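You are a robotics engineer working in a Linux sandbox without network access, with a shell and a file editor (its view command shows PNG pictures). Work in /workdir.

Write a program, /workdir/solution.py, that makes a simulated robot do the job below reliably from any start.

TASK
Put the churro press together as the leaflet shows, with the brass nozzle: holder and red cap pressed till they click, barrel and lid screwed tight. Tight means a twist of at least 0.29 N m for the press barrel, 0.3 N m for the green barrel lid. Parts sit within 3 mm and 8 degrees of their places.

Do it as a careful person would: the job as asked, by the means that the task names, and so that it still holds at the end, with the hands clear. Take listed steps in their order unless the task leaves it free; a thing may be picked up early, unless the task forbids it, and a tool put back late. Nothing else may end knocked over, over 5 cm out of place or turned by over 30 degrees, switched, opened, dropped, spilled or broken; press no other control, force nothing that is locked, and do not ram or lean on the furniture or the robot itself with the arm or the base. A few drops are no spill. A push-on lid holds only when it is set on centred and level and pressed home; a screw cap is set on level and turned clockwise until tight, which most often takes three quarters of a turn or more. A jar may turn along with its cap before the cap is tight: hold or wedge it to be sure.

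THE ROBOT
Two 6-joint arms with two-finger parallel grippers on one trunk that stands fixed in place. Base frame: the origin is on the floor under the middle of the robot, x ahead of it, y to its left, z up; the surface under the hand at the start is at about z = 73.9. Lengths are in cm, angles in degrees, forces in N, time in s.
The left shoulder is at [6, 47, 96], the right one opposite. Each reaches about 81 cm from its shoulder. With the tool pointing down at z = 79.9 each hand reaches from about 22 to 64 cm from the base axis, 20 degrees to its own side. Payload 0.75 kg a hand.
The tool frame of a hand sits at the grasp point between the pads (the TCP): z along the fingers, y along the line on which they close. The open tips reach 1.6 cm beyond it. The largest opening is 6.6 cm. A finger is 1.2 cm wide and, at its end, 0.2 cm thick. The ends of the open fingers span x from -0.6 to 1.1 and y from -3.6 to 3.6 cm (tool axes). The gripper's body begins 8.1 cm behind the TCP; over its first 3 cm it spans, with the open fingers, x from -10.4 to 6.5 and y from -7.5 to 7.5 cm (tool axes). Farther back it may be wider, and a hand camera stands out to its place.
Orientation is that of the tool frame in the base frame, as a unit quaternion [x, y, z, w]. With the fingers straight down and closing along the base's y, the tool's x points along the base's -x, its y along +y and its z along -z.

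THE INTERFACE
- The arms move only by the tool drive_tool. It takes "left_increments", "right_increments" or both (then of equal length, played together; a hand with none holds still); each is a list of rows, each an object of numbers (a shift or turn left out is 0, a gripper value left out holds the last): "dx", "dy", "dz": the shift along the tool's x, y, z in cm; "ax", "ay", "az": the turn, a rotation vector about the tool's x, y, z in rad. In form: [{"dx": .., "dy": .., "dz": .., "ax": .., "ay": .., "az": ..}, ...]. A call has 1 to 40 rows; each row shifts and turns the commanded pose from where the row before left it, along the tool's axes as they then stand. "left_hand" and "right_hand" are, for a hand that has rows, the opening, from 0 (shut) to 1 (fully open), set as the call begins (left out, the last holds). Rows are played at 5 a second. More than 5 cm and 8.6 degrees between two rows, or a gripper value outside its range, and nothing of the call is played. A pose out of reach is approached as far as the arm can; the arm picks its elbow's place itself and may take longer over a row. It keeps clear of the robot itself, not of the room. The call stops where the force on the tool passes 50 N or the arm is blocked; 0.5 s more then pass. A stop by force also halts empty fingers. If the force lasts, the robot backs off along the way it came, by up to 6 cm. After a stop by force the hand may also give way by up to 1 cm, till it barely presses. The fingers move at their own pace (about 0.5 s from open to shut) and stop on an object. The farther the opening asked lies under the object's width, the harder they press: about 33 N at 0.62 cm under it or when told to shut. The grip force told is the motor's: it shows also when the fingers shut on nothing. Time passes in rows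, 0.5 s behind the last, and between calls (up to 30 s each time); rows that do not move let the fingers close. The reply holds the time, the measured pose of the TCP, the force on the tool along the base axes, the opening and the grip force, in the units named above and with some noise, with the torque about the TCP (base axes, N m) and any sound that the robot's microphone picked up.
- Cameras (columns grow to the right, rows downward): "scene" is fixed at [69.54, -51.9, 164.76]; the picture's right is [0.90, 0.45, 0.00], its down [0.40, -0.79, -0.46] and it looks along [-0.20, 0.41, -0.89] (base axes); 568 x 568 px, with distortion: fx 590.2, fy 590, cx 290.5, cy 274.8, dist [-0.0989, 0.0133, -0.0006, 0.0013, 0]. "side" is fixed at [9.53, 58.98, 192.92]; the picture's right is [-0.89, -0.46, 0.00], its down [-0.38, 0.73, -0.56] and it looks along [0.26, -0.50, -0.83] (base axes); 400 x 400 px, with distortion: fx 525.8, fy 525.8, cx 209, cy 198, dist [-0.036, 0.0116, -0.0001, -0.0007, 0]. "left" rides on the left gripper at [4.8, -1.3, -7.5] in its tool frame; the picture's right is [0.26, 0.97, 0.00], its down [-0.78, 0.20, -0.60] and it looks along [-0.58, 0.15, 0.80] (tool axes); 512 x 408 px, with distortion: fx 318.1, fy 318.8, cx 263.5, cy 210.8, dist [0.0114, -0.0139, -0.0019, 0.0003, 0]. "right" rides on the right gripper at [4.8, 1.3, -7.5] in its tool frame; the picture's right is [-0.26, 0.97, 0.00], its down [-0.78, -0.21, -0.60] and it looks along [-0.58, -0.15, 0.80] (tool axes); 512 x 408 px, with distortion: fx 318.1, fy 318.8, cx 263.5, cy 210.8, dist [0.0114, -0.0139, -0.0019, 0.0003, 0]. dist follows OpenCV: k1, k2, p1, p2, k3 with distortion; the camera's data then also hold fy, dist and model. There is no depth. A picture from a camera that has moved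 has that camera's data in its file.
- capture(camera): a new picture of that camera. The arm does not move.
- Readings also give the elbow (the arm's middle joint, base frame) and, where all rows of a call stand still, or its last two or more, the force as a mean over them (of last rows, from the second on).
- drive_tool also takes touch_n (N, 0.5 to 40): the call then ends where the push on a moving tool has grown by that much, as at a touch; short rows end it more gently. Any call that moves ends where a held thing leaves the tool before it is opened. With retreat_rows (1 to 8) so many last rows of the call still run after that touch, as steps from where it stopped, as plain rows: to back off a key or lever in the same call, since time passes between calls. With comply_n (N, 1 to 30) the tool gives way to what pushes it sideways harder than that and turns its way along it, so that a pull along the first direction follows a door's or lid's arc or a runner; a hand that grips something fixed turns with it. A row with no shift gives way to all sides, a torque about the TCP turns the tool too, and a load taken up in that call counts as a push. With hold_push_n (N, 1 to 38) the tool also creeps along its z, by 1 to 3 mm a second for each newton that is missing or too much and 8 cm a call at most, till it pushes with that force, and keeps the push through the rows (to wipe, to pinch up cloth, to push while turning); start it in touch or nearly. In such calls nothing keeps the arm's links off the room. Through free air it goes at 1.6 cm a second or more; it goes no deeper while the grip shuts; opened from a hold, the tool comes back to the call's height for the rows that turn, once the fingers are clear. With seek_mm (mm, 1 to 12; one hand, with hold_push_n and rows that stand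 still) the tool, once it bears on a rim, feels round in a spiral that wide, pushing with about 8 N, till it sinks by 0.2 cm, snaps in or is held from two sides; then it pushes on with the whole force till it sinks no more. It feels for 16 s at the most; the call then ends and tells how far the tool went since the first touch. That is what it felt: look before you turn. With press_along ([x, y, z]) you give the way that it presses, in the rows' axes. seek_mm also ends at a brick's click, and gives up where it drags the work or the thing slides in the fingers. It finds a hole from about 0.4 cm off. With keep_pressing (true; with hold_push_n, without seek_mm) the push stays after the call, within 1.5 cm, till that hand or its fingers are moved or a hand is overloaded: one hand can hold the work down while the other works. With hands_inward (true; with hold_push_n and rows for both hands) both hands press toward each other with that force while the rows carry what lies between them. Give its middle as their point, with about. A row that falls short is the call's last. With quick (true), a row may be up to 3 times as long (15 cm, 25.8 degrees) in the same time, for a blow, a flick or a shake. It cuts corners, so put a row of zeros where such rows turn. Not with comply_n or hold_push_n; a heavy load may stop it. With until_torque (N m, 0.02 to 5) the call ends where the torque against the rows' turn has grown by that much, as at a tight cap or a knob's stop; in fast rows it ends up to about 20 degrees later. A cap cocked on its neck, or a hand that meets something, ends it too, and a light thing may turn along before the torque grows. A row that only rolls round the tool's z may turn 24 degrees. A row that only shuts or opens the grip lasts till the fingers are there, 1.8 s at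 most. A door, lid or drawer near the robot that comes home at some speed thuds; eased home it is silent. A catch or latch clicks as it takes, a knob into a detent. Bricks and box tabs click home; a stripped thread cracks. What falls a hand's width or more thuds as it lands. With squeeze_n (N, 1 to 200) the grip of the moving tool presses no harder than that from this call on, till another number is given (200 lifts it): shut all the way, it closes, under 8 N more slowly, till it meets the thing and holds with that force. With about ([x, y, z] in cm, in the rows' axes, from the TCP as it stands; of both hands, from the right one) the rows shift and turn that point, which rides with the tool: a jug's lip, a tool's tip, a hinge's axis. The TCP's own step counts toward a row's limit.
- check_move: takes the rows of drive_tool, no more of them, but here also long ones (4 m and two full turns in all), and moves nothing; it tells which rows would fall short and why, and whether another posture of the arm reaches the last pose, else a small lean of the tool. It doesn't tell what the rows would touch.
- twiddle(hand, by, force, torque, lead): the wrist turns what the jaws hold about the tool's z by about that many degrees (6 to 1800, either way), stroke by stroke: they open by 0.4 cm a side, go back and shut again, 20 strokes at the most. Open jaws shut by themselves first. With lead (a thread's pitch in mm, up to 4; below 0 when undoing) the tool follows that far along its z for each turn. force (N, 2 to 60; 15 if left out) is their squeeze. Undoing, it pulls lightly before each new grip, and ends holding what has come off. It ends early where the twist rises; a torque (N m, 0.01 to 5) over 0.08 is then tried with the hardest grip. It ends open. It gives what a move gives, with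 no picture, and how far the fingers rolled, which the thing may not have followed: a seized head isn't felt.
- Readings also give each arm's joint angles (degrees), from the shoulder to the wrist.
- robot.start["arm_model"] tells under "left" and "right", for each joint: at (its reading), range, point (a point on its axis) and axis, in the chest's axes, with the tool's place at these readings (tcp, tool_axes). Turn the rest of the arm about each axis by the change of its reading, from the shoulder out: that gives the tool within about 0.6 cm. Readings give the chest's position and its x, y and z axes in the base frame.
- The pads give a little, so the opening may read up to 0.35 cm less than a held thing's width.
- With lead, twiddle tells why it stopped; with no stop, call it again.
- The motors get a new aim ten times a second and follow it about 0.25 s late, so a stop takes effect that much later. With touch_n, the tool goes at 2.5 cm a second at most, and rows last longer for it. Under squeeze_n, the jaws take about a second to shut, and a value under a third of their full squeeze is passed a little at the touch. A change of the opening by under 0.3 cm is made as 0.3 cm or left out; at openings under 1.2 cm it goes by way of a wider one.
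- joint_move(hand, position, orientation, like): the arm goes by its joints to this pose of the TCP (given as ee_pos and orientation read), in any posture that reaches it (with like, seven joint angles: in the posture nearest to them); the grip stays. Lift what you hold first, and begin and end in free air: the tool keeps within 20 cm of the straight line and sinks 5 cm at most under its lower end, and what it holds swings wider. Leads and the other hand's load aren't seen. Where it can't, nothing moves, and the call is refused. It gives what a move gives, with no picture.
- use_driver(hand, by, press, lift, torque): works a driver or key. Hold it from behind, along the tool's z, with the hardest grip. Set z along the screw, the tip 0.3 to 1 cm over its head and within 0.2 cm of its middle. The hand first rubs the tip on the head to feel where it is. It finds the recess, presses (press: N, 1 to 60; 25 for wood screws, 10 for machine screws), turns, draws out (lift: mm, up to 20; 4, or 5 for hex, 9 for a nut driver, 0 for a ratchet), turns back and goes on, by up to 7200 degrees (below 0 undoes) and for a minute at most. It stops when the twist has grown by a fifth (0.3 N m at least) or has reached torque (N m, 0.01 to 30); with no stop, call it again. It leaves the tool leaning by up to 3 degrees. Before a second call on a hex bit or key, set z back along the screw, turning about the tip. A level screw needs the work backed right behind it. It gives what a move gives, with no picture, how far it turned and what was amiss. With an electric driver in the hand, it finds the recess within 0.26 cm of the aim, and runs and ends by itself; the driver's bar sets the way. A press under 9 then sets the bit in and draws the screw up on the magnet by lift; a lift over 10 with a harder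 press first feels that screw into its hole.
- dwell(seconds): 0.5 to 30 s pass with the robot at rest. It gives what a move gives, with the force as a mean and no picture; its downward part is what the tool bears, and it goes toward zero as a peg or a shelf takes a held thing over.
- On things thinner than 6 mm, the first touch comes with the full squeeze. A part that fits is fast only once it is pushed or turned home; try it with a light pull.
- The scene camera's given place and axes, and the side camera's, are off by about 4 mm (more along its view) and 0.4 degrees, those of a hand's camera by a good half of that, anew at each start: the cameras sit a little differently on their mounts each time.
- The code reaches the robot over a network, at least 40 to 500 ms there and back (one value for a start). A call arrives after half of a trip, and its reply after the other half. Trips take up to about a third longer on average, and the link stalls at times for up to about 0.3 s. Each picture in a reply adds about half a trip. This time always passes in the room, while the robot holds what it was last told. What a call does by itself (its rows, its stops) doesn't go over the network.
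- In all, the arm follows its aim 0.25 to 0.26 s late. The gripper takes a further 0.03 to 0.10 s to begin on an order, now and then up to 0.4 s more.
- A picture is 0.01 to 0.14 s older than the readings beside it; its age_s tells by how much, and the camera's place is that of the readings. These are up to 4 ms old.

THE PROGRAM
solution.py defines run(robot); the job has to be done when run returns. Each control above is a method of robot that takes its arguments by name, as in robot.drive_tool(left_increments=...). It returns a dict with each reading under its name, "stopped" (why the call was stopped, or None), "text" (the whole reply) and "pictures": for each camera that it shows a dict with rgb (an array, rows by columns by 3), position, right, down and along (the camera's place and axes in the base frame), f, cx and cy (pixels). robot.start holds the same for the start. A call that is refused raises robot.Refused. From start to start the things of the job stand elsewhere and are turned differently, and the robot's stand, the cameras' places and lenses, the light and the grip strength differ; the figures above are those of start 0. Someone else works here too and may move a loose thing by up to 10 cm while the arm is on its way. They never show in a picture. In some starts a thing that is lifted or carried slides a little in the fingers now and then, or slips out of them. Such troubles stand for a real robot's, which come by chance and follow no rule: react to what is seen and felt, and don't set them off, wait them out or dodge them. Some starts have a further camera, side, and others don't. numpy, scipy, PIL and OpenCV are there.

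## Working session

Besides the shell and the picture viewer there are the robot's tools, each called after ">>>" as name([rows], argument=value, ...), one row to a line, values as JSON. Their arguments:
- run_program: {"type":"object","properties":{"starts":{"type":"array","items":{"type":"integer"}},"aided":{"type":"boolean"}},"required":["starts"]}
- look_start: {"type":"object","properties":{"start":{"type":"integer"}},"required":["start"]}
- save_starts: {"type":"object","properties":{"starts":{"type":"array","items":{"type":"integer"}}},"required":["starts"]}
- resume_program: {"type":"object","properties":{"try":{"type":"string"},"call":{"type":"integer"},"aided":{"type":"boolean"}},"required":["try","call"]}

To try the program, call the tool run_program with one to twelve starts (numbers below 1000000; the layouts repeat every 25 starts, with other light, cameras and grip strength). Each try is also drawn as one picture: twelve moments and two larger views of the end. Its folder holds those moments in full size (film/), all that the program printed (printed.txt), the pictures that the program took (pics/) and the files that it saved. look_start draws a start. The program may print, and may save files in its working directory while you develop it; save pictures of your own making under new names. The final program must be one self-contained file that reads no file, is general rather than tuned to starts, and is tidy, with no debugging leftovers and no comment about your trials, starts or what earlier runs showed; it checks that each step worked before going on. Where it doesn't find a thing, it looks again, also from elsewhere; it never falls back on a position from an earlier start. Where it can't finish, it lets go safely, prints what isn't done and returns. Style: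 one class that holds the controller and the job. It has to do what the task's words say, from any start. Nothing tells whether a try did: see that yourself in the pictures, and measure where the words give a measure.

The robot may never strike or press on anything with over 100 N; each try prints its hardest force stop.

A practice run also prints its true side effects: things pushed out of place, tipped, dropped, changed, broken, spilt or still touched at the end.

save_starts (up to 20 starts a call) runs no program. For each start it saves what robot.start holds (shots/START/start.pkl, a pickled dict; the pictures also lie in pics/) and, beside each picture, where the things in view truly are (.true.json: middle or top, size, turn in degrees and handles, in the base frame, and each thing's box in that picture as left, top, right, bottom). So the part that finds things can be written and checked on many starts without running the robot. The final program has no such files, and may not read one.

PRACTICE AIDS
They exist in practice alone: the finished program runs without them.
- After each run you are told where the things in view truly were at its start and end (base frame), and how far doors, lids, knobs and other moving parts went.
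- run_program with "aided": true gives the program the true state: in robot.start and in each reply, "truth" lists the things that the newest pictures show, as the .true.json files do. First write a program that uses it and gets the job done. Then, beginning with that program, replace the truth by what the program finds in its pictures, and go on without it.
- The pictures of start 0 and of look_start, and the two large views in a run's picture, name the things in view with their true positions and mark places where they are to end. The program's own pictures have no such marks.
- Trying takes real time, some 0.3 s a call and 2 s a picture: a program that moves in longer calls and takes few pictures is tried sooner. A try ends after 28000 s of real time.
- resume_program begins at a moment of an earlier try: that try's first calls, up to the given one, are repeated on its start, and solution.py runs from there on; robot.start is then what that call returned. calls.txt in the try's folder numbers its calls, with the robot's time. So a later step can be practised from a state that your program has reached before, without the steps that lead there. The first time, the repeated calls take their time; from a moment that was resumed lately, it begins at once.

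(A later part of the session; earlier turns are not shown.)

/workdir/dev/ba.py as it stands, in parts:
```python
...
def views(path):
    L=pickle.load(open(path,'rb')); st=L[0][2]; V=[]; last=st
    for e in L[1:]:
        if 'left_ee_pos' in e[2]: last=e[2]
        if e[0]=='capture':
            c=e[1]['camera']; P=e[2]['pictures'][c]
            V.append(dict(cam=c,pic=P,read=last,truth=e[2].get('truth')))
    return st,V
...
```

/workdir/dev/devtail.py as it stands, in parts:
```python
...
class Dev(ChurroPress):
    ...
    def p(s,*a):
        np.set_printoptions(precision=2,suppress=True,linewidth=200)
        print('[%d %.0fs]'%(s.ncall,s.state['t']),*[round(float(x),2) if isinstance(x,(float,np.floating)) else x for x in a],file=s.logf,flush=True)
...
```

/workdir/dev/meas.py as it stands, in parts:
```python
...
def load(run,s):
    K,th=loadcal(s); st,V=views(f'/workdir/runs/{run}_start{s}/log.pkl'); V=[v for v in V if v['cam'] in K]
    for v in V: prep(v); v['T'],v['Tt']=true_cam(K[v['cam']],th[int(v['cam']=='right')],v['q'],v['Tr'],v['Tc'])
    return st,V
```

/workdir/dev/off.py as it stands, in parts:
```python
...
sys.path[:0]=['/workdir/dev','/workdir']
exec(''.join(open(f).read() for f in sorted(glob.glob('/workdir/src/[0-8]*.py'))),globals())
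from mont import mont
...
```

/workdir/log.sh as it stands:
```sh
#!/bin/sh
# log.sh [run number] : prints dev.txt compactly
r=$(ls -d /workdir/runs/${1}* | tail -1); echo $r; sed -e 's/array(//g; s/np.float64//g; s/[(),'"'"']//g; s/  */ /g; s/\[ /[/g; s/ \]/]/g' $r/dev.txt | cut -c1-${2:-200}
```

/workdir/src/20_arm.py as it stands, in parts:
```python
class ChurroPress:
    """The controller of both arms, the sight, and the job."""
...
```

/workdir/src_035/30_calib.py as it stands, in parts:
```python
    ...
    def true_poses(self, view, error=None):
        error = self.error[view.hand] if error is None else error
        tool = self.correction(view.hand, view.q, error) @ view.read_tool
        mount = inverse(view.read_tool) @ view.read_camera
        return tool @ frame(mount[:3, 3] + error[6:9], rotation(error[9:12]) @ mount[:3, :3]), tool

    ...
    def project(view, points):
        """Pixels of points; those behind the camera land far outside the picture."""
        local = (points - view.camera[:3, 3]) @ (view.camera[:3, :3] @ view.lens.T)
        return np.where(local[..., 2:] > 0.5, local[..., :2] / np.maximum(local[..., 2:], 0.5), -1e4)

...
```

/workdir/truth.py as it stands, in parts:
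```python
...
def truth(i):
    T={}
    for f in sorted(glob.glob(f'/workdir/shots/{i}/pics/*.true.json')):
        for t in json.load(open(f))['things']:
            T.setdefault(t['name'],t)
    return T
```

```bash
cd /workdir && cat src/30_calib.py; ./log.sh 040_start68 170 | head -120
```

```text
    # ------------------------------------------------------------------ pictures and calibration

    def look(self, hand):
        """A picture of a hand's camera, without its lens's distortion, with the arm's readings."""
        picture = self.call("capture", camera=hand)["pictures"][hand]
        axes = Rotation.from_matrix(np.c_[picture["right"], picture["down"], picture["along"]]).as_matrix()
        lens = np.array([[picture["f"], 0, picture["cx"]], [0, picture["fy"], picture["cy"]], [0, 0, 1]])
        rgb = np.asarray(picture["rgb"])
        maps = cv2.initUndistortRectifyMap(lens, np.array(picture["dist"], float), None, lens, rgb.shape[1::-1], cv2.CV_32F)
        view = SimpleNamespace(
            hand=hand, rgb=cv2.remap(rgb, *maps, cv2.INTER_CUBIC, borderMode=cv2.BORDER_REPLICATE), lens=lens,
            q=self.joints(hand), opening=self.opening(hand), read_tool=self.reading(hand),
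            read_camera=frame(picture["position"], axes))
        view.camera, view.tool = self.true_poses(view)
        self.develop(view)
        return view

    def true_poses(self, view, error=None):
        error = self.error[view.hand] if error is None else error
        tool = self.correction(view.hand, view.q, error) @ view.read_tool
        mount = inverse(view.read_tool) @ view.read_camera
        return tool @ frame(mount[:3, 3] + error[6:9], rotation(error[9:12]) @ mount[:3, :3]), tool

    @staticmethod
    def project(view, points):
        """Pixels of points; those behind the camera land far outside the picture."""
        local = (points - view.camera[:3, 3]) @ (view.camera[:3, :3] @ view.lens.T)
        return np.where(local[..., 2:] > 0.5, local[..., :2] / np.maximum(local[..., 2:], 0.5), -1e4)

    @staticmethod
    def rays(view, pixels):
        """Directions of pixels in the camera's own frame."""
        return unit(np.c_[pixels, np.ones(len(pixels))] @ np.linalg.inv(view.lens).T)

    def add_to_calibration(self, view):
        """Matches the view's features with those of the views before it."""
        grey = cv2.cvtColor(view.rgb, cv2.COLOR_RGB2GRAY)
        lit = cv2.erode((cv2.blur(grey, (9, 9)) > 40).astype(np.uint8), np.ones((5, 5)))
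        points, marks = cv2.SIFT_create(1200, contrastThreshold=0.012).detectAndCompute(grey, lit)
        if len(points) < 20:
            return
        view.marks = np.sqrt(marks / marks.sum(1, keepdims=True)).astype(np.float32)
        view.rays = self.rays(view, np.array([p.pt for p in points]) - 0.25)
        for index, other in enumerate(self.views):
            likeness, rows = view.marks @ other.marks.T, np.arange(len(view.marks))
            best = likeness.argmax(1)
            first, mutual = likeness[rows, best], likeness.argmax(0)[best] == rows
            likeness[rows, best] = 0
            pairs = np.flatnonzero(mutual & (1 - first < 0.6 * (1 - likeness.max(1))))
            if len(pairs) < 10 or np.linalg.norm(view.camera[:3, 3] - other.camera[:3, 3]) < 2:
                continue
            a, b = view.rays[pairs], other.rays[best[pairs]]
            keep = cv2.findEssentialMat(a[:, :2] / a[:, 2:], b[:, :2] / b[:, 2:], np.eye(3), cv2.RANSAC, 0.99, 0.005)[1]
            if keep is not None and keep.sum() >= 10:
                keep = keep.ravel() > 0
                self.matches.append(np.c_[np.tile([len(self.views), index], (keep.sum(), 1)), a[keep], b[keep]])
        self.views.append(view)

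    def calibrate(self):
        """Finds each arm's errors such that matched rays meet, and the table's height from where they meet."""
        if len(self.matches) < 12:
            raise Setback("the pictures share too few features to calibrate the arms")
        matches = np.vstack(self.matches)
        one, two = matches[:, :2].T.astype(int)
        arm = np.array([HANDS.index(view.hand) for view in self.views])
        errors, size = np.array([self.error[h] for h in HANDS]), len(ERROR_SPREAD)

        def cameras(values):
            return np.array([self.true_poses(view, values[a])[0] for view, a in zip(self.views, arm)])

        def misses(poses):
            u = np.einsum("nij,nj->ni", poses[one, :3, :3], matches[:, 2:5])
            v = np.einsum("nij,nj->ni", poses[two, :3, :3], matches[:, 5:8])
            base = poses[two, :3, 3] - poses[one, :3, 3]
            a, b, across = np.cross(base, u), np.cross(v, base), np.cross(u, v)
            pixels = 318 * (a * v).sum(1) / np.sqrt((a * a).sum(1) + (b * b).sum(1))
            points = poses[one, :3, 3] - u * ((b * across).sum(1) / ((across * across).sum(1) + 1e-9))[:, None]
            return pixels, points, np.linalg.norm(across, axis=1)

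        for step, scale in enumerate((20, 10, 5, 2.5, 1.2, 0.7, 0.5, 0.5, 0.5, 0.5, 0.5)):
            poses = cameras(errors)
            pixels, points, parallax = misses(poses)
            if step in (0, 3, 6):
                slopes, rises = np.zeros((2, len(pixels), 2, size))
                for k in range(size):
                    nudged = cameras(errors + 0.01 * ERROR_SPREAD * (np.arange(size) == k))
                    for a in (0, 1):
                        changed = misses(np.where((arm == a)[:, None, None], nudged, poses))
                        slopes[:, a, k], rises[:, a, k] = 100 * (changed[0] - pixels), 100 * (changed[1] - points)[:, 2]
                slopes, rises = slopes.reshape(len(pixels), -1), rises.reshape(len(pixels), -1)
            weight = 1 / (1 + (pixels / scale) ** 2) / (2 * scale) ** 2
            normal = slopes.T @ (slopes * weight[:, None]) + np.eye(2 * size)
            gradient = slopes.T @ (weight * pixels) + (errors / ERROR_SPREAD).ravel()
            if step >= 7:
                sound = (np.abs(pixels) < 0.7) & (parallax > 0.2)
                self.table = self.lowest_level(points[sound, 2])
                level = sound & (np.abs(points[:, 2] - self.table) < 0.25)
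                rise, height = rises[level] - rises[level].mean(0), points[level, 2] - points[level, 2].mean()
                normal, gradient = normal + rise.T @ rise / 0.3 ** 2, gradient + rise.T @ height / 0.3 ** 2
            errors = errors - np.linalg.solve(normal, gradient).reshape(2, size) * ERROR_SPREAD
        if np.median(np.abs(pixels)) > 0.6:
            raise Setback("the calibration of the arms doesn't fit the pictures")
        self.error = dict(zip(HANDS, errors))
        for view in self.views:
            view.camera, view.tool = self.true_poses(view)
        pixels, points, parallax = misses(cameras(errors))
        self.cloud = points[(np.abs(pixels) < 0.7) & (parallax > 0.2)]
        self.table = self.lowest_level(self.cloud[:, 2])

    @staticmethod
    def lowest_level(heights):
        """The lowest height near the table's at which many points lie."""
        levels = np.arange(71, 77, 0.02)
        count = np.exp(-0.5 * ((heights[:, None] - levels) / 0.08) ** 2).sum(0)
        peaks = np.flatnonzero((count > 0.3 * count.max()) & (count >= np.roll(count, -1)))
        return levels[peaks[0]]

    def view_from(self, hand, target, distance, axes):
        """A list of the view, if it can be had, with the target in the clear middle of the picture."""
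        sight = np.array([4.8, -1.3 * SIDE[hand], -7.5]) + distance * unit([-0.36, 0.13 * SIDE[hand], 0.92])
        pose = self.within_reach(hand, frame(target - axes @ sight, axes))
        if pose is None or self.clearance(hand, [pose], FULL_OPENING).min() < 2:
            return []
        self.travel(hand, pose)
        return [self.look(hand)]

    def views_of(self, hand, target, distance, slants=((-70, 0), (0, 10), (70, 0))):
        """Views of a place from slants: pairs of a turn off the arm's own bearing and a lean, in degrees."""
        x, y, _ = target - self.shoulder[hand]
        self.park(OTHER[hand])
        return [view for turn, lean in np.array(slants) * DEG
                for view in self.view_from(hand, target, distance, tool_axes(np.arctan2(y, x) + turn, lean))]

    def survey(self):
        """Both hands look the table over from varied postures. The first such views also calibrate the arms."""
        stations = ((52, 42, 40, 10, 5, 0), (52, 36, 36, 65, -15, 90), (55, 34, 38, -55, 20, -80),
                    (56, 22, 36, 0, 15, -10), (50, 20, 33, -90, 0, 0), (54, 8, 38, -45, 22, -40),
                    (50, 0, 37, -5, 20, -70), (46, 12, 34, 40, 8, 20), (36, 2, 33, -105, 15, -70))
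        views, farther = [], len(self.views) / 9 if self.cloud is None else 5 * ("barrel" in self.done)
        for hand in HANDS:
            self.park(hand)
        for hand, side in SIDE.items():
            for x, y, distance, yaw, lean, toward in stations:
                axes = tool_axes(side * yaw * DEG, lean * DEG, side * toward * DEG)
                views += self.view_from(hand, np.array([x, side * y, self.table + 2]), distance + farther, axes)
            self.park(hand)
        if self.cloud is None:
            for view in views:
                self.add_to_calibration(view)
            self.calibrate()
        return views
/workdir/runs/040_start68
[42 90s] find stand [0.7 0.63] off [0.26 -0.04 0.06] tilt 0 0
[42 90s] find left_tray [0.48 0.69] off [0.24 -0.01 -0.04] tilt 0 0
[42 90s] find right_tray [0.72 0.73] off [0.24 0.01 -0.1] tilt 0 0
[42 90s] find pan [0.78 0.67] off [0.4 -0. -0.06] tilt 0 0
[42 90s] find barrel [0.6 0.62] [0.19 0.25] off [0.23 0. 0.15] tilt 0 0
[42 90s] find lid [0.7 0.59] off [0.2 -0.04 0.16] tilt 0 0
[42 90s] find disc [0.77 0.65] off [0.21 0.03 0.1] tilt 0 0
[42 90s] find seal [0.61 0.72] off [0.33 0.03 0.07] tilt 0 0
[42 90s] find cap [0.52 0.57] [0.27 0.41] off [0.21 -0. 0.11] tilt 0 0
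[42 90s] find holder [0.63 0.63] [0.21 0.25] off [0.2 0.02 0.02] tilt 0 0
[42 90s] find plunger [0.54 0.59] [0.32 0.34] off [0.16 -0.08 0.19] tilt 0 0
[42 90s] find steel_nozzle [0.66 0.58] off [0.28 -0.02 0.07] tilt 0 0
[42 90s] find nozzle [0.5 0.54] [0.19 0.21] off [0.29 0.03 0.09] tilt 0 0
[44 124s] sight stand 0.6 0.35 0.65 [-0.05 0.06 -0.02] off [0.19 0.02 0.04] tilt 0 0
[53 138s] width right 1.31 [46.45 -0.71] [29.6 -2.5]
[54 138s] drag 0 [44.04 1.28 83.15] -0.02 97.0 0 e 4.0 0.06 lag 3.35 [33. -5. -6.] -1.32 1.31
[55 139s] drag 0 [43.88 1.26 83.26] -0.06 97.0 1 e 6.52 0.15 lag 3.83 [35. -7. -8.] -2.13 1.31
[56 140s] drag 1 [43.74 1.23 83.38] -0.05 97.0 2 e 8.76 0.14 lag 4.37 [35. -8. -8.] -2.87 1.34
[57 141s] drag 1 [43.26 1.32 83.62] -0.09 99.0 4 e 11.04 0.48 lag 4.61 [37. -8. -6.] -3.59 1.41
[58 141s] drag 3 [42.96 1.27 83.78] 0.06 99.0 6 e 12.31 0.31 lag 4.86 [35. -10. -6.] -4.14 1.44
[59 142s] drag 3 [42.38 1.43 83.94] 0.02 101.0 7 e 14.09 0.49 lag 4.01 [35. -6. -6.] -5.04 1.54
[65 150s] sight stand 0.6 0.37 0.64 [0.93 0.65 -0.01] off [0.2 0.08 0.05] tilt 0 0
[68 161s] sight stand 0.67 0.38 0.65 [0.05 -0.03 0.04] off [0.26 0.04 0.09] tilt 0 0
[75 171s] width left 1.34 [45.6 -0.02] [29.6 -2.5]
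[76 172s] drag 0 [44.02 -2.63 83.19] 0.01 102.0 0 e 4.0 0.02 lag 3.33 [30. 6. -4.] 1.34 1.34
[77 173s] drag 0 [44.14 -2.41 83.25] 0.04 104.0 0 e 6.65 -0.16 lag 4.48 [28. 9. -8.] 2.21 1.34
[78 174s] drag 0 [44.03 -2.4 83.31] 0.26 104.0 1 e 9.82 0.11 lag 5.31 [-10. 10. -6.] 3.13 1.34
[79 174s] drag 0 [43.92 -2.45 83.45] 0.27 104.0 2 e 12.2 0.12 lag 6.15 [-11. 12. -5.] 3.84 1.34
[80 175s] drag 0 [43.85 -2.24 83.6] 0.23 106.0 3 e 14.55 0.07 lag 6.46 [27. 12. -7.] 5.09 1.34
[86 182s] sight stand 0.68 0.37 0.69 [0.16 -0.17 0.05] off [0.23 0.1 0.1] tilt 0 0
[89 193s] sight stand 0.59 0.34 0.66 [-0.03 -0.05 -0.03] off [0.19 0.07 0.07] tilt 0 0
[96 203s] width right 1.31 [45.61 0.25] [29.6 -2.5]
[97 204s] drag 0 [42.96 1.92 83.2] -0.04 104.0 0 e 4.0 0.11 lag 3.24 [33. -4. -7.] -1.28 1.31
[98 204s] drag 0 [42.91 1.92 83.23] -0.09 104.0 1 e 6.36 0.05 lag 3.74 [34. -6. -9.] -2.02 1.31
[99 205s] drag 0 [42.75 1.9 83.33] -0.09 104.0 2 e 8.92 0.16 lag 4.26 [26. -7. -9.] -2.83 1.31
[100 206s] drag 1 [42.61 1.85 83.44] -0.08 104.0 3 e 11.12 0.15 lag 4.83 [33. -9. -8.] -3.53 1.34
[101 207s] drag 1 [42.36 1.77 83.65] -0.13 104.0 4 e 13.39 0.26 lag 5.37 [32. -11. -8.] -4.22 1.41
[102 208s] drag 2 [41.75 1.77 83.86] -0.16 106.0 7 e 15.31 0.59 lag 4.92 [35. -8. -7.] -5.13 1.5
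[108 216s] sight stand 0.5 0.3 0.7 [0.24 0.82 0.53] off [0.02 0.03 0.12] tilt 1 3
[111 227s] sight stand 0.66 0.37 0.68 [0.14 0.11 0.02] off [0.11 0.07 0.11] tilt 2 3
[119 239s] width left 1.31 [44.48 0.75] [29.6 -2.5]
[120 240s] drag 0 [43.36 -2.27 83.67] -0.14 110.0 3 e 4.0 -0.01 lag 3.92 [-0. 5. 1.] 0.56 1.31
[121 240s] drag 0 [43.37 -2.27 83.68] -0.16 110.0 3 e 6.73 -0.0 lag 4.46 [-29. 9. 3.] 1.02 1.31
[122 241s] drag 0 [43.38 -2.28 83.68] -0.17 110.0 3 e 9.43 0.0 lag 5.58 [-27. 11. 0.] 1.43 1.34
[123 242s] drag 0 [43.45 -2.33 83.71] -0.18 110.0 3 e 12.11 -0.0 lag 6.63 [-33. 13. -0.] 1.87 1.34
[129 248s] sight stand 0.56 0.33 0.7 [-0.09 0.3 -0.03] off [0.13 0.07 0.09] tilt 2 3
[132 260s] sight stand 0.54 0.31 0.7 [-0.06 -0.04 0.08] off [0.03 0.01 0.15] tilt 2 3
[141 271s] width right 1.34 [44.57 0.83] [29.6 -2.5]
[142 272s] drag 1 [41.73 2.05 83.97] -0.06 110.0 3 e 4.0 0.07 lag 2.05 [30. -1. -3.] -1.44 1.34
[143 273s] drag 1 [41.31 2.11 83.97] -0.02 112.0 3 e 6.48 0.17 lag 2.03 [32. 1. -2.] -2.3 1.41
[144 273s] drag 1 [40.93 1.95 84.23] 0.05 114.0 4 e 8.67 0.29 lag 2.42 [37. 3. -6.] -2.85 1.47
[145 274s] drag 2 [40.91 1.71 84.46] 0.16 113.0 6 e 10.51 0.23 lag 2.21 [36. 2. -6.] -3.44 1.47
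[146 275s] drag 3 [40.35 1.6 84.71] 0.2 113.0 9 e 12.52 0.4 lag 1.33 [33. -1. -5.] -4.44 1.54
[152 282s] sight stand 0.43 0.27 0.71 [-0.1 1.17 0.35] off [-0.12 -0.11 0.24] tilt 0 5
[152 282s] SETBACK the stand hasnt come along
[152 282s] CHECKPOINT 
[193 370s] find stand [0.72 0.56] off [0.28 0.1 -0.01] tilt 4 5
[193 370s] find left_tray [0.48 0.68] off [0.25 -0.01 -0.05] tilt 0 0
[193 370s] find right_tray [0.71 0.71] off [0.23 -0. -0.09] tilt 0 0
[193 370s] find pan [0.79 0.67] off [0.42 -0. -0.08] tilt 0 0
[193 370s] find barrel [0.61 0.61] [0.17 0.19] off [0.23 -0.01 0.14] tilt 0 0
[193 370s] find lid [0.71 0.59] off [0.19 -0.04 0.17] tilt 0 0
[193 370s] find disc [0.73 0.63] off [0.18 0.03 0.13] tilt 0 0
[193 370s] find seal [0.69 0.76] off [0.35 0.04 0.07] tilt 0 0
[193 370s] find cap [0.49 0.58] [0.32 0.41] off [0.2 -0. 0.05] tilt 0 0
[193 370s] find holder [0.62 0.63] [0.18 0.22] off [0.19 0.03 0.03] tilt 0 0
[193 370s] find plunger [0.55 0.59] [0.36 0.36] off [0.16 -0.09 0.18] tilt 0 0
[193 370s] find steel_nozzle [0.64 0.55] off [0.3 -0.02 0.05] tilt 0 0
[193 370s] find nozzle [0.5 0.54] [0.21 0.25] off [0.31 0.05 0.07] tilt 0 0
[195 404s] sight stand 0.66 0.39 0.74 [-0.06 0. 0.08] off [0.19 0.07 0.06] tilt 5 5
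[203 415s] width left 1.34 [43.57 1.47] [29.6 -2.5]
[204 416s] drag 1 [42.67 -1.99 83.66] 0.09 117.0 4 e 4.0 0.38 lag 2.55 [-26. 2. -2.] -0.36 1.34
[205 417s] drag 1 [42.82 -2.04 83.65] -0.15 117.0 5 e 5.55 0.04 lag 3.69 [-34. 6. 1.] 0.06 1.34
[206 418s] drag 1 [42.85 -2.08 83.63] -0.19 117.0 5 e 8.13 0.04 lag 4.6 [-40. 9. 2.] 0.32 1.34
[207 418s] drag 2 [43.03 -2.17 83.62] 0.1 116.0 6 e 10.21 0.07 lag 5.41 [-34. 10. 3.] 0.43 1.34
[208 419s] drag 2 [43.09 -2.2 83.61] 0.01 116.0 6 e 12.69 0.01 lag 6.41 [-36. 11. 2.] 0.93 1.38
[209 420s] drag 2 [43.14 -2.24 83.64] -0.02 116.0 6 e 15.36 0.03 lag 7.42 [-46. 13. 1.] 1.3 1.38
[210 421s] drag 2 [43.25 -2.39 83.7] -0.06 115.0 7 e 14.7 0.11 lag 7.19 [-45. 13. -2.] 1.39 1.41
[211 422s] drag 2 [42.43 -1.89 83.77] -0.21 115.0 5 e 14.47 0.8 lag 6.22 [25. 10. -2.] 5.25 1.38
[212 422s] drag 1 [43.22 -2.57 83.57] -0.04 110.0 2 e 14.77 0.75 lag 6.05 [-5. 9. -9.] -0.5 1.41
[213 423s] drag 3 [43.21 -2.17 83.88] -0.06 111.0 3 e 15.21 0.03 lag 6.45 [-4. 13. -1.] 5.53 1.44
[214 424s] drag 2 [42.96 -1.85 84.28] 0.01 111.0 5 e 17.82 0.3 lag 6.18 [39. 12. -6.] 6.37 1.5
[215 425s] drag 1 [42.89 -1.07 84.58] -0.01 115.0 8 e 19.6 0.37 lag 5.27 [36. 11. -3.] 6.52 1.44
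[221 432s] sight stand 0.5 0.25 0.72 [0.61 -0.62 0.01] off [0.13 0.03 0.08] tilt 0 5
[224 443s] sight stand 0.45 0.27 0.73 [-0.2 -0.16 0.17] off [-0.1 -0.12 0.25] tilt 1 5
[224 443s] SETBACK the stand isnt where it was
[224 443s] CHECKPOINT 
[265 530s] find stand [0.58 0.44] off [0.31 0.17 -0.18] tilt 3 5
[265 530s] find left_tray [0.47 0.68] off [0.24 0.01 -0.05] tilt 0 0
[265 530s] find right_tray [0.7 0.71] off [0.23 -0. -0.1] tilt 0 0
[265 530s] find pan [0.79 0.68] off [0.42 0.02 -0.06] tilt 0 0
[265 530s] find barrel [0.61 0.61] [0.21 0.26] off [0.23 -0.01 0.15] tilt 0 0
[265 530s] find lid [0.71 0.6] off [0.19 -0.05 0.17] tilt 0 0
[265 530s] find disc [0.73 0.63] off [0.18 0.03 0.11] tilt 0 0
[265 530s] find seal [0.71 0.76] off [0.35 0.07 0.06] tilt 0 0
[265 530s] find cap [0.5 0.57] [0.32 0.39] off [0.2 0.01 0.03] tilt 0 0
[265 530s] find holder [0.62 0.62] [0.17 0.22] off [0.19 0.03 0.03] tilt 0 0
[265 530s] find plunger [0.55 0.59] [0.38 0.36] off [0.16 -0.08 0.19] tilt 0 0
[265 530s] find steel_nozzle [0.65 0.56] off [0.28 0.01 0.08] tilt 0 0
[265 530s] find nozzle [0.49 0.53] [0.18 0.29] off [0.31 0.06 0.08] tilt 0 0
[271 569s] find stand [0.64 0.65] off [0.21 0.08 -0.01] tilt 5 5
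[277 586s] sight stand 0.66 0.6 0.83 [0.05 0.02 -0.01] off [0.23 0.09 -0.03] tilt 5 5
[280 597s] sight stand 0.57 0.31 0.72 [-0.04 0.05 -0.04] off [0.21 0.13 -0.07] tilt 5 5
[289 610s] width right 1.41 [44.78 1.46] [29.6 -2.5]
[290 610s] drag 2 [41.29 2.7 83.77] 0.23 117.0 4 e 4.0 0.13 lag 2.12 [0. 4. -8.] -1.18 1.44
[291 611s] drag 2 [41.23 2.63 83.87] 0.15 118.0 5 e 6.3 0.07 lag 3.34 [35. 3. -10.] -1.66 1.44
[292 612s] drag 3 [41.21 2.38 84.11] 0.37 117.0 6 e 8.81 0.26 lag 3.4 [35. 4. -8.] -2.32 1.47
[293 613s] drag 3 [41.17 2.2 84.32] 0.11 117.0 8 e 10.73 0.18 lag 3.62 [34. 5. -7.] -2.84 1.47
[299 621s] sight stand 0.47 0.27 0.68 [-0.08 0.88 0.18] off [-0.08 -0.2 0.25] tilt 0 5
[302 632s] sight stand 0.38 0.2 0.55 [0.18 0.08 -0.12] off [0.07 -0.11 0.13] tilt 1 5
[302 632s] SETBACK the stand isnt where it was
[302 632s] CHECKPOINT 
[343 719s] find stand [0.68 0.51] off [0.33 0.03 -0.07] tilt 4 5
[343 719s] find left_tray [0.48 0.69] off [0.25 0.02 -0.03] tilt 0 0
[343 719s] find right_tray [0.7 0.71] off [0.23 0.01 -0.09] tilt 0 0
[343 719s] find pan [0.79 0.67] off [0.41 0.02 -0.06] tilt 0 0
[343 719s] find barrel [0.61 0.62] [0.16 0.17] off [0.22 -0. 0.15] tilt 0 0
[343 719s] find lid [0.72 0.59] off [0.19 -0.03 0.15] tilt 0 0
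[343 719s] find disc [0.73 0.63] off [0.19 0.04 0.11] tilt 0 0
```

```bash
cd /workdir && for s in 55 60 61 62 64 65 67 70 72; do echo "== $s"; ./log.sh 040_start$s 170 | awk '/width (left|right)/{print} /drag/{n++; for(i=1;i<=NF;i++) if($i=="e"){e=$(i+1); t=$(i-1); if(e>me)me=e; if(t>mt)mt=t; se+=e}} /sight stand/{if(n){print "   steps",n,"mean e",se/n,"max e",me,"max tilt",mt; n=0;me=0;mt=0;se=0}}'; done; cat dev/vw.py; python3 dev/vw.py 040_start68 44 68
```

```text
== 55
[53 148s] width right 1.39 [53.95 -2.33] [29.6 -2.5]
   steps 30 mean e 12.2763 max e 14.41 max tilt 
== 60
[52 144s] width left 1.29 [50.13 0.79] [29.6 -2.5]
   steps 24 mean e 7.90083 max e 8.98 max tilt 
== 61
[53 136s] width left 1.26 [51.4 3.8] [29.6 -2.5]
   steps 14 mean e 12.8907 max e 16.97 max tilt 
[89 180s] width right 1.33 [42.03 5.69] [29.6 -2.5]
   steps 19 mean e 11.6521 max e 15.94 max tilt 0
== 62
[52 140s] width left 1.27 [49.86 2.7] [29.6 -2.5]
   steps 18 mean e 16.0856 max e 21.91 max tilt 
[86 184s] width right 1.27 [40.25 6.4] [29.6 -2.5]
   steps 21 mean e 16.2248 max e 21.9 max tilt 0
== 64
[52 140s] width right 1.3 [49. -7.36] [29.3 -2.5]
   steps 25 mean e 9.9288 max e 11.36 max tilt 
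== 65
[52 136s] width right 1.35 [54.67 -8.2] [29.6 -2.5]
   steps 30 mean e 9.96567 max e 12.05 max tilt 
== 67
[53 135s] width left 1.34 [47.92 5.49] [28.4 -1.]
   steps 25 mean e 11.0584 max e 12.43 max tilt 
== 70
[52 158s] width left 1.32 [53.39 -0.41] [29.6 -2.5]
   steps 27 mean e 7.45074 max e 8.54 max tilt 
== 72
[53 145s] width left 1.22 [48.16 13.42] [28.4 -1.]
   steps 36 mean e 9.50444 max e 10.66 max tilt 
import sys,pickle,glob,cv2,numpy as np
from types import SimpleNamespace
run=sorted(glob.glob('/workdir/runs/'+sys.argv[1]+'*'))[-1]; V=pickle.load(open(run+'/views.pkl','rb'))[0]; ims=[]
for n in sys.argv[2:]:
    v=min(V,key=lambda v:abs(v.n-int(n))); im=np.clip(255*(v.rgb[...,::-1]/255.)**.65,0,255).astype(np.uint8).copy(); cv2.putText(im,str(v.n),(5,20),0,.7,(0,255,255),2); ims.append(im)
c=min(3,len(ims)); ims+=[0*ims[0]]*(-len(ims)%c)
cv2.imwrite('/workdir/pics/a.png',np.vstack([np.hstack(ims[i:i+c]) for i in range(0,len(ims),c)]))
```

View /workdir/pics/a.png

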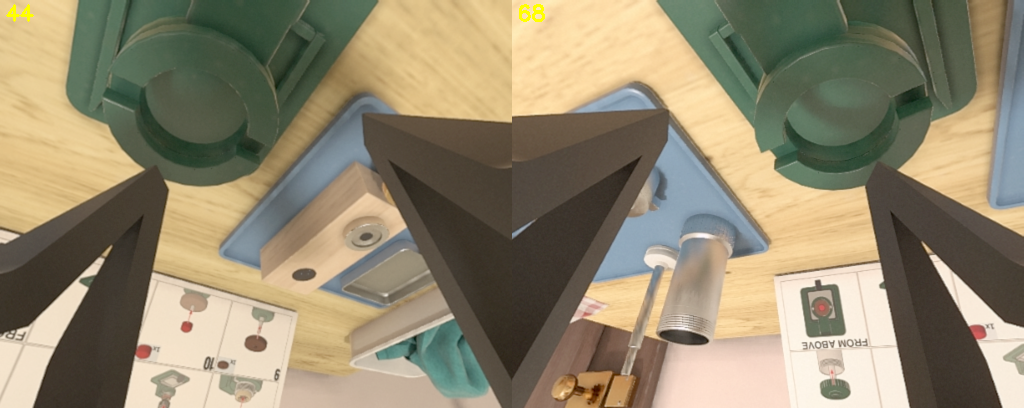

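```bash
cd /workdir && cat > dev/crop.py <<'E'
# crop.py RUN thing size calls... : crops round a thing with model overlay off/on
import sys,pickle,glob,cv2,numpy as np
src=''.join(open(f).read() for f in sorted(glob.glob('/workdir/src/[0-8]*.py'))); exec(src)
run=sorted(glob.glob('/workdir/runs/'+sys.argv[1]+'*'))[-1]; V,M=pickle.load(open(run+'/views.pkl','rb')); ims=[]
c=ChurroPress.__new__(ChurroPress); c.error=M['error']; c.shoulder=M['shoulder']
for v in V:
    if v.n in map(int,sys.argv[4:]) or (len(sys.argv)==4 and v.n<43):
        v.camera,v.tool=c.true_poses(v)
        t=[t for n,t in v.truth.items() if sys.argv[2] in n][0]; p=np.array(t['centre']); u=c.project(v,p[None])[0]; r=318*float(sys.argv[3])/np.linalg.norm(p-v.camera[:3,3])
        if 40<u[0]<470 and 40<u[1]<370:
            k=200/r; im=cv2.warpAffine(v.rgb[...,::-1],np.array([[k,0,200-k*u[0]],[0,k,200-k*u[1]]]),(400,400),flags=cv2.INTER_CUBIC)
            im=np.clip(255*(im/255.)**.55,0,255).astype(np.uint8).copy(); cv2.putText(im,str(v.n),(5,20),0,.7,(0,255,255),2); ims.append(im)
n=min(4,len(ims)); ims+=[0*ims[0]]*(-len(ims)%n)
cv2.imwrite('/workdir/pics/a.png',np.vstack([np.hstack(ims[i:i+n]) for i in range(0,len(ims),n)]))
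E
python3 dev/crop.py 040_start68 "press stand" 11
```

```text
(no output)
```

View /workdir/pics/a.png

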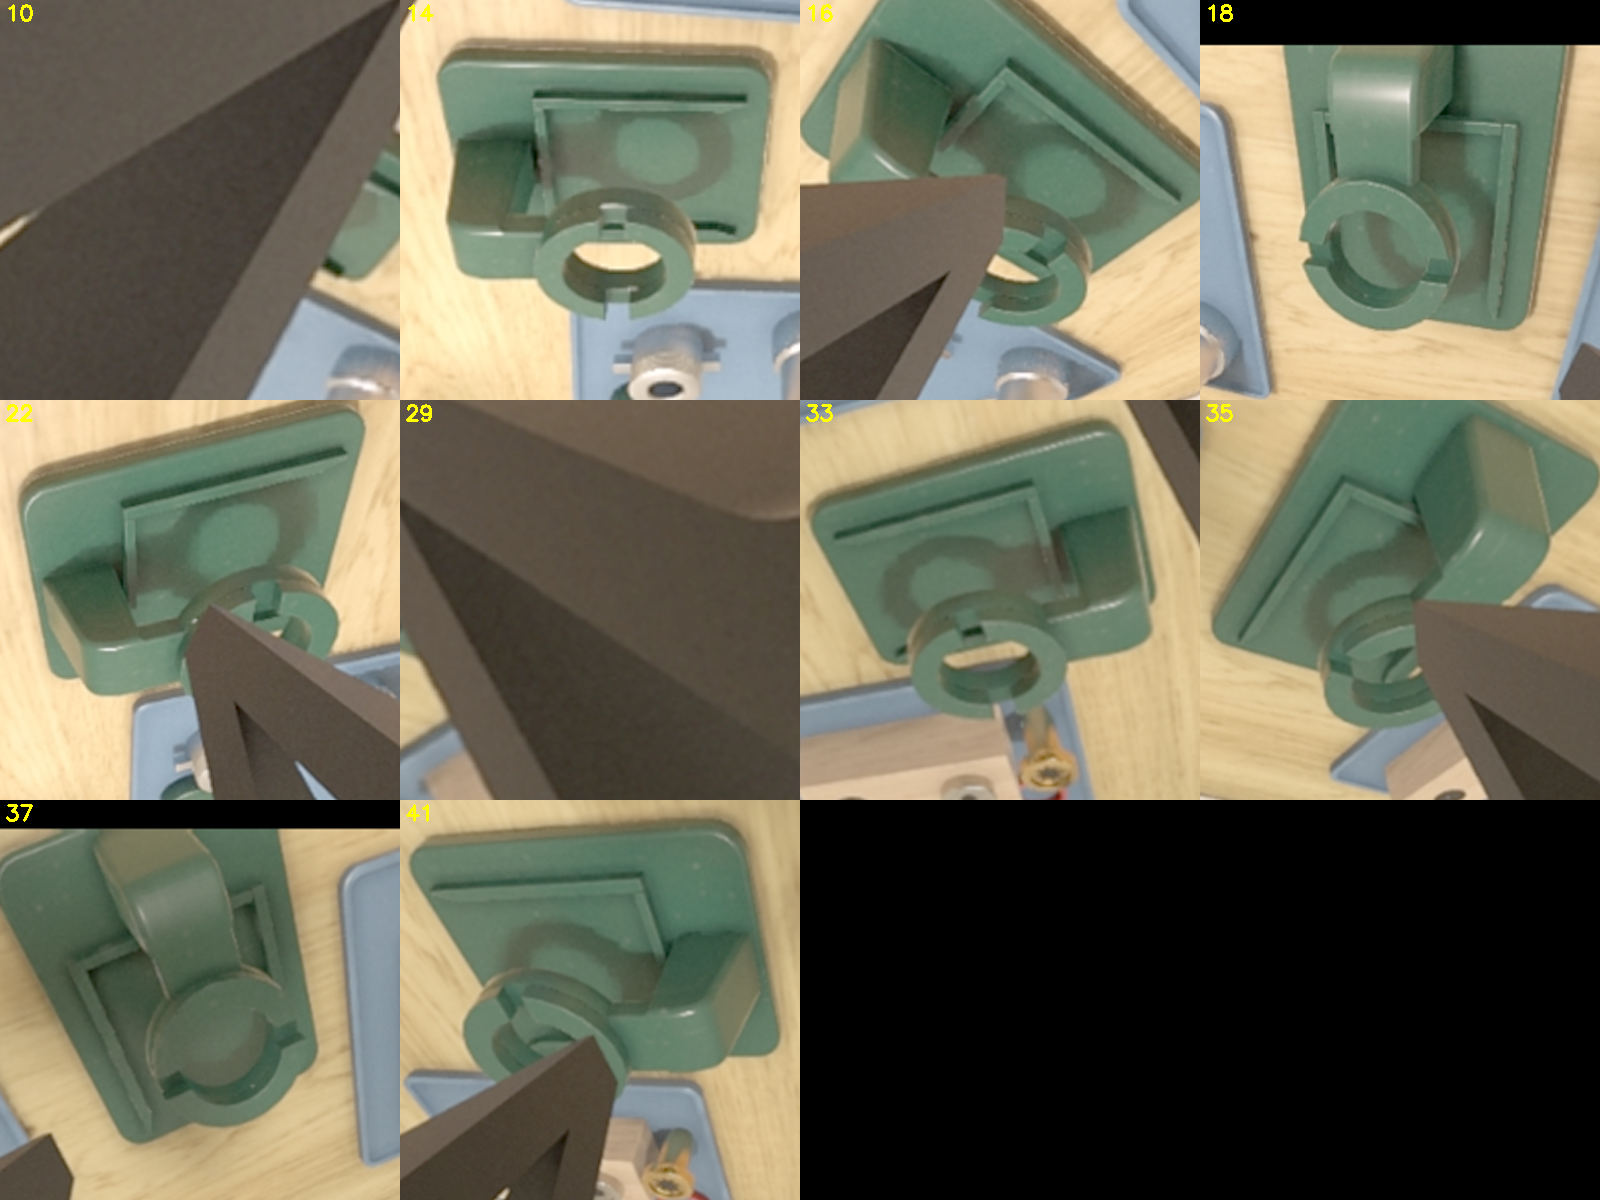

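```bash
cd /workdir && cat dev/x_jm.py; cat dev/sub.py; cat runs/0[23]*/dev.txt runs/04*/dev.txt | grep '>>' | sed -e 's/^[^>]*>> //; s/{[^}]*}//; s/-\?[0-9]\+\(\.[0-9]\+\)\?/N/g' | tr -d "[]" | sed "s/', '/\n/g; s/\", '/\n/g; s/', \"/\n/g" | sed "s/^drive_tool *//; s/['\"]//g" | cut -c1-230 | sort | uniq -c | sort -rn | head -30
```

```text
def experiment(d):
    for h in HANDS:
        d.p(h,'start',d.reading(h)[:3,3],d.joints(h)/DEG)
        for k in range(2):
            q=d.joints(h); aim=d.forward(h,q+d.holding_lead(h,q,0*Z))
            r=d.call('joint_move',hand=h,position=aim[:3,3].tolist(),orientation=Rotation.from_matrix(aim[:3,:3]).as_quat().tolist(),like=list(d.state[h+'_joint angles']))
            d.aim[h]=aim; d.p(d.reading(h)[:3,3],d.lead(h)[1]/DEG,r['stopped'])
        q=d.solve(h,d.aim[h],d.joints(h))
        for e in (30,22,18,15,11.2):
            q2=q.copy(); q2[1]=55*DEG; q2[2]=e*DEG; s=inverse(d.aim[h])@d.forward(h,q2)
            row=dict(zip(("dx","dy","dz","ax","ay","az"),np.r_[s[:3,3],rotation_vector(s[:3,:3])].tolist()))
            d.p(e,d.robot.check_move(**{h+'_increments':[row]})['text'][:230])
        P=d.forward(h,q2); out=unit(P[:3,3]-WRIST_TO_TCP*P[:3,2]-d.shoulder[h])
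        for x in (0.3,1,3):
            s=inverse(d.aim[h])@shifted(P,x*out)
            row=dict(zip(("dx","dy","dz","ax","ay","az"),np.r_[s[:3,3],rotation_vector(s[:3,:3])].tolist()))
            d.p(x,d.robot.check_move(**{h+'_increments':[row]})['text'][:230])
def sub(f,a,b,n=1):
    import glob
    f=glob.glob('/workdir/src/'+f+'*')[0] if '/' not in f else f
    s=open(f).read(); assert a in s,(f,a); open(f,'w').write(s.replace(a,b,n))

def between(f,a,b,new):
    import glob
    f=glob.glob('/workdir/src/'+f+'*')[0]; s=open(f).read(); i=s.index(a); j=s.index(b,i) if b else len(s); open(f,'w').write(s[:i]+new+s[j:])
    106 stops so far: N, the hardest at N N
     40 right hand out of reach, approached as far as the arm can: row N (row N: the arm would meet the robots body; short by N cm and N degrees)
     37 heard: snap
     10 right hand out of reach, approached as far as the arm can: row N (row N: the arm is stretched; short by N cm and N degrees)
      9 right hand out of reach, approached as far as the arm can: row N (row N: joint N at its end (N is at the shoulder); short by N cm and N degrees)
      8 stopped in row N (right hand): the force on the tool passed its limit at N N (the readings are from after the stop); the commanded pose is now the measured one
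      6 stopped in row N (right hand): the held thing left the tool; the commanded pose is now the measured one
      4 stops so far: N
      4 stopped in row N (left hand): the force on the tool passed its limit at N N (the readings are from after the stop); the commanded pose is now the measured one
      3 stopped in row N (right hand): the arm was blocked; the commanded pose is now the measured one
      3 left hand out of reach, approached as far as the arm can: row N (row N: the arm would meet the robots body; short by N cm and N degrees)
      2 stopped in row N (left hand): the held thing left the tool; the commanded pose is now the measured one
      2 heard: thud
      2 heard: pop
      1 twiddle  fingers rolled: N
      1 strokes: N
      1 stopped in row N (right hand): the arm was blocked (hand on something outside); the commanded pose is now the measured one
```

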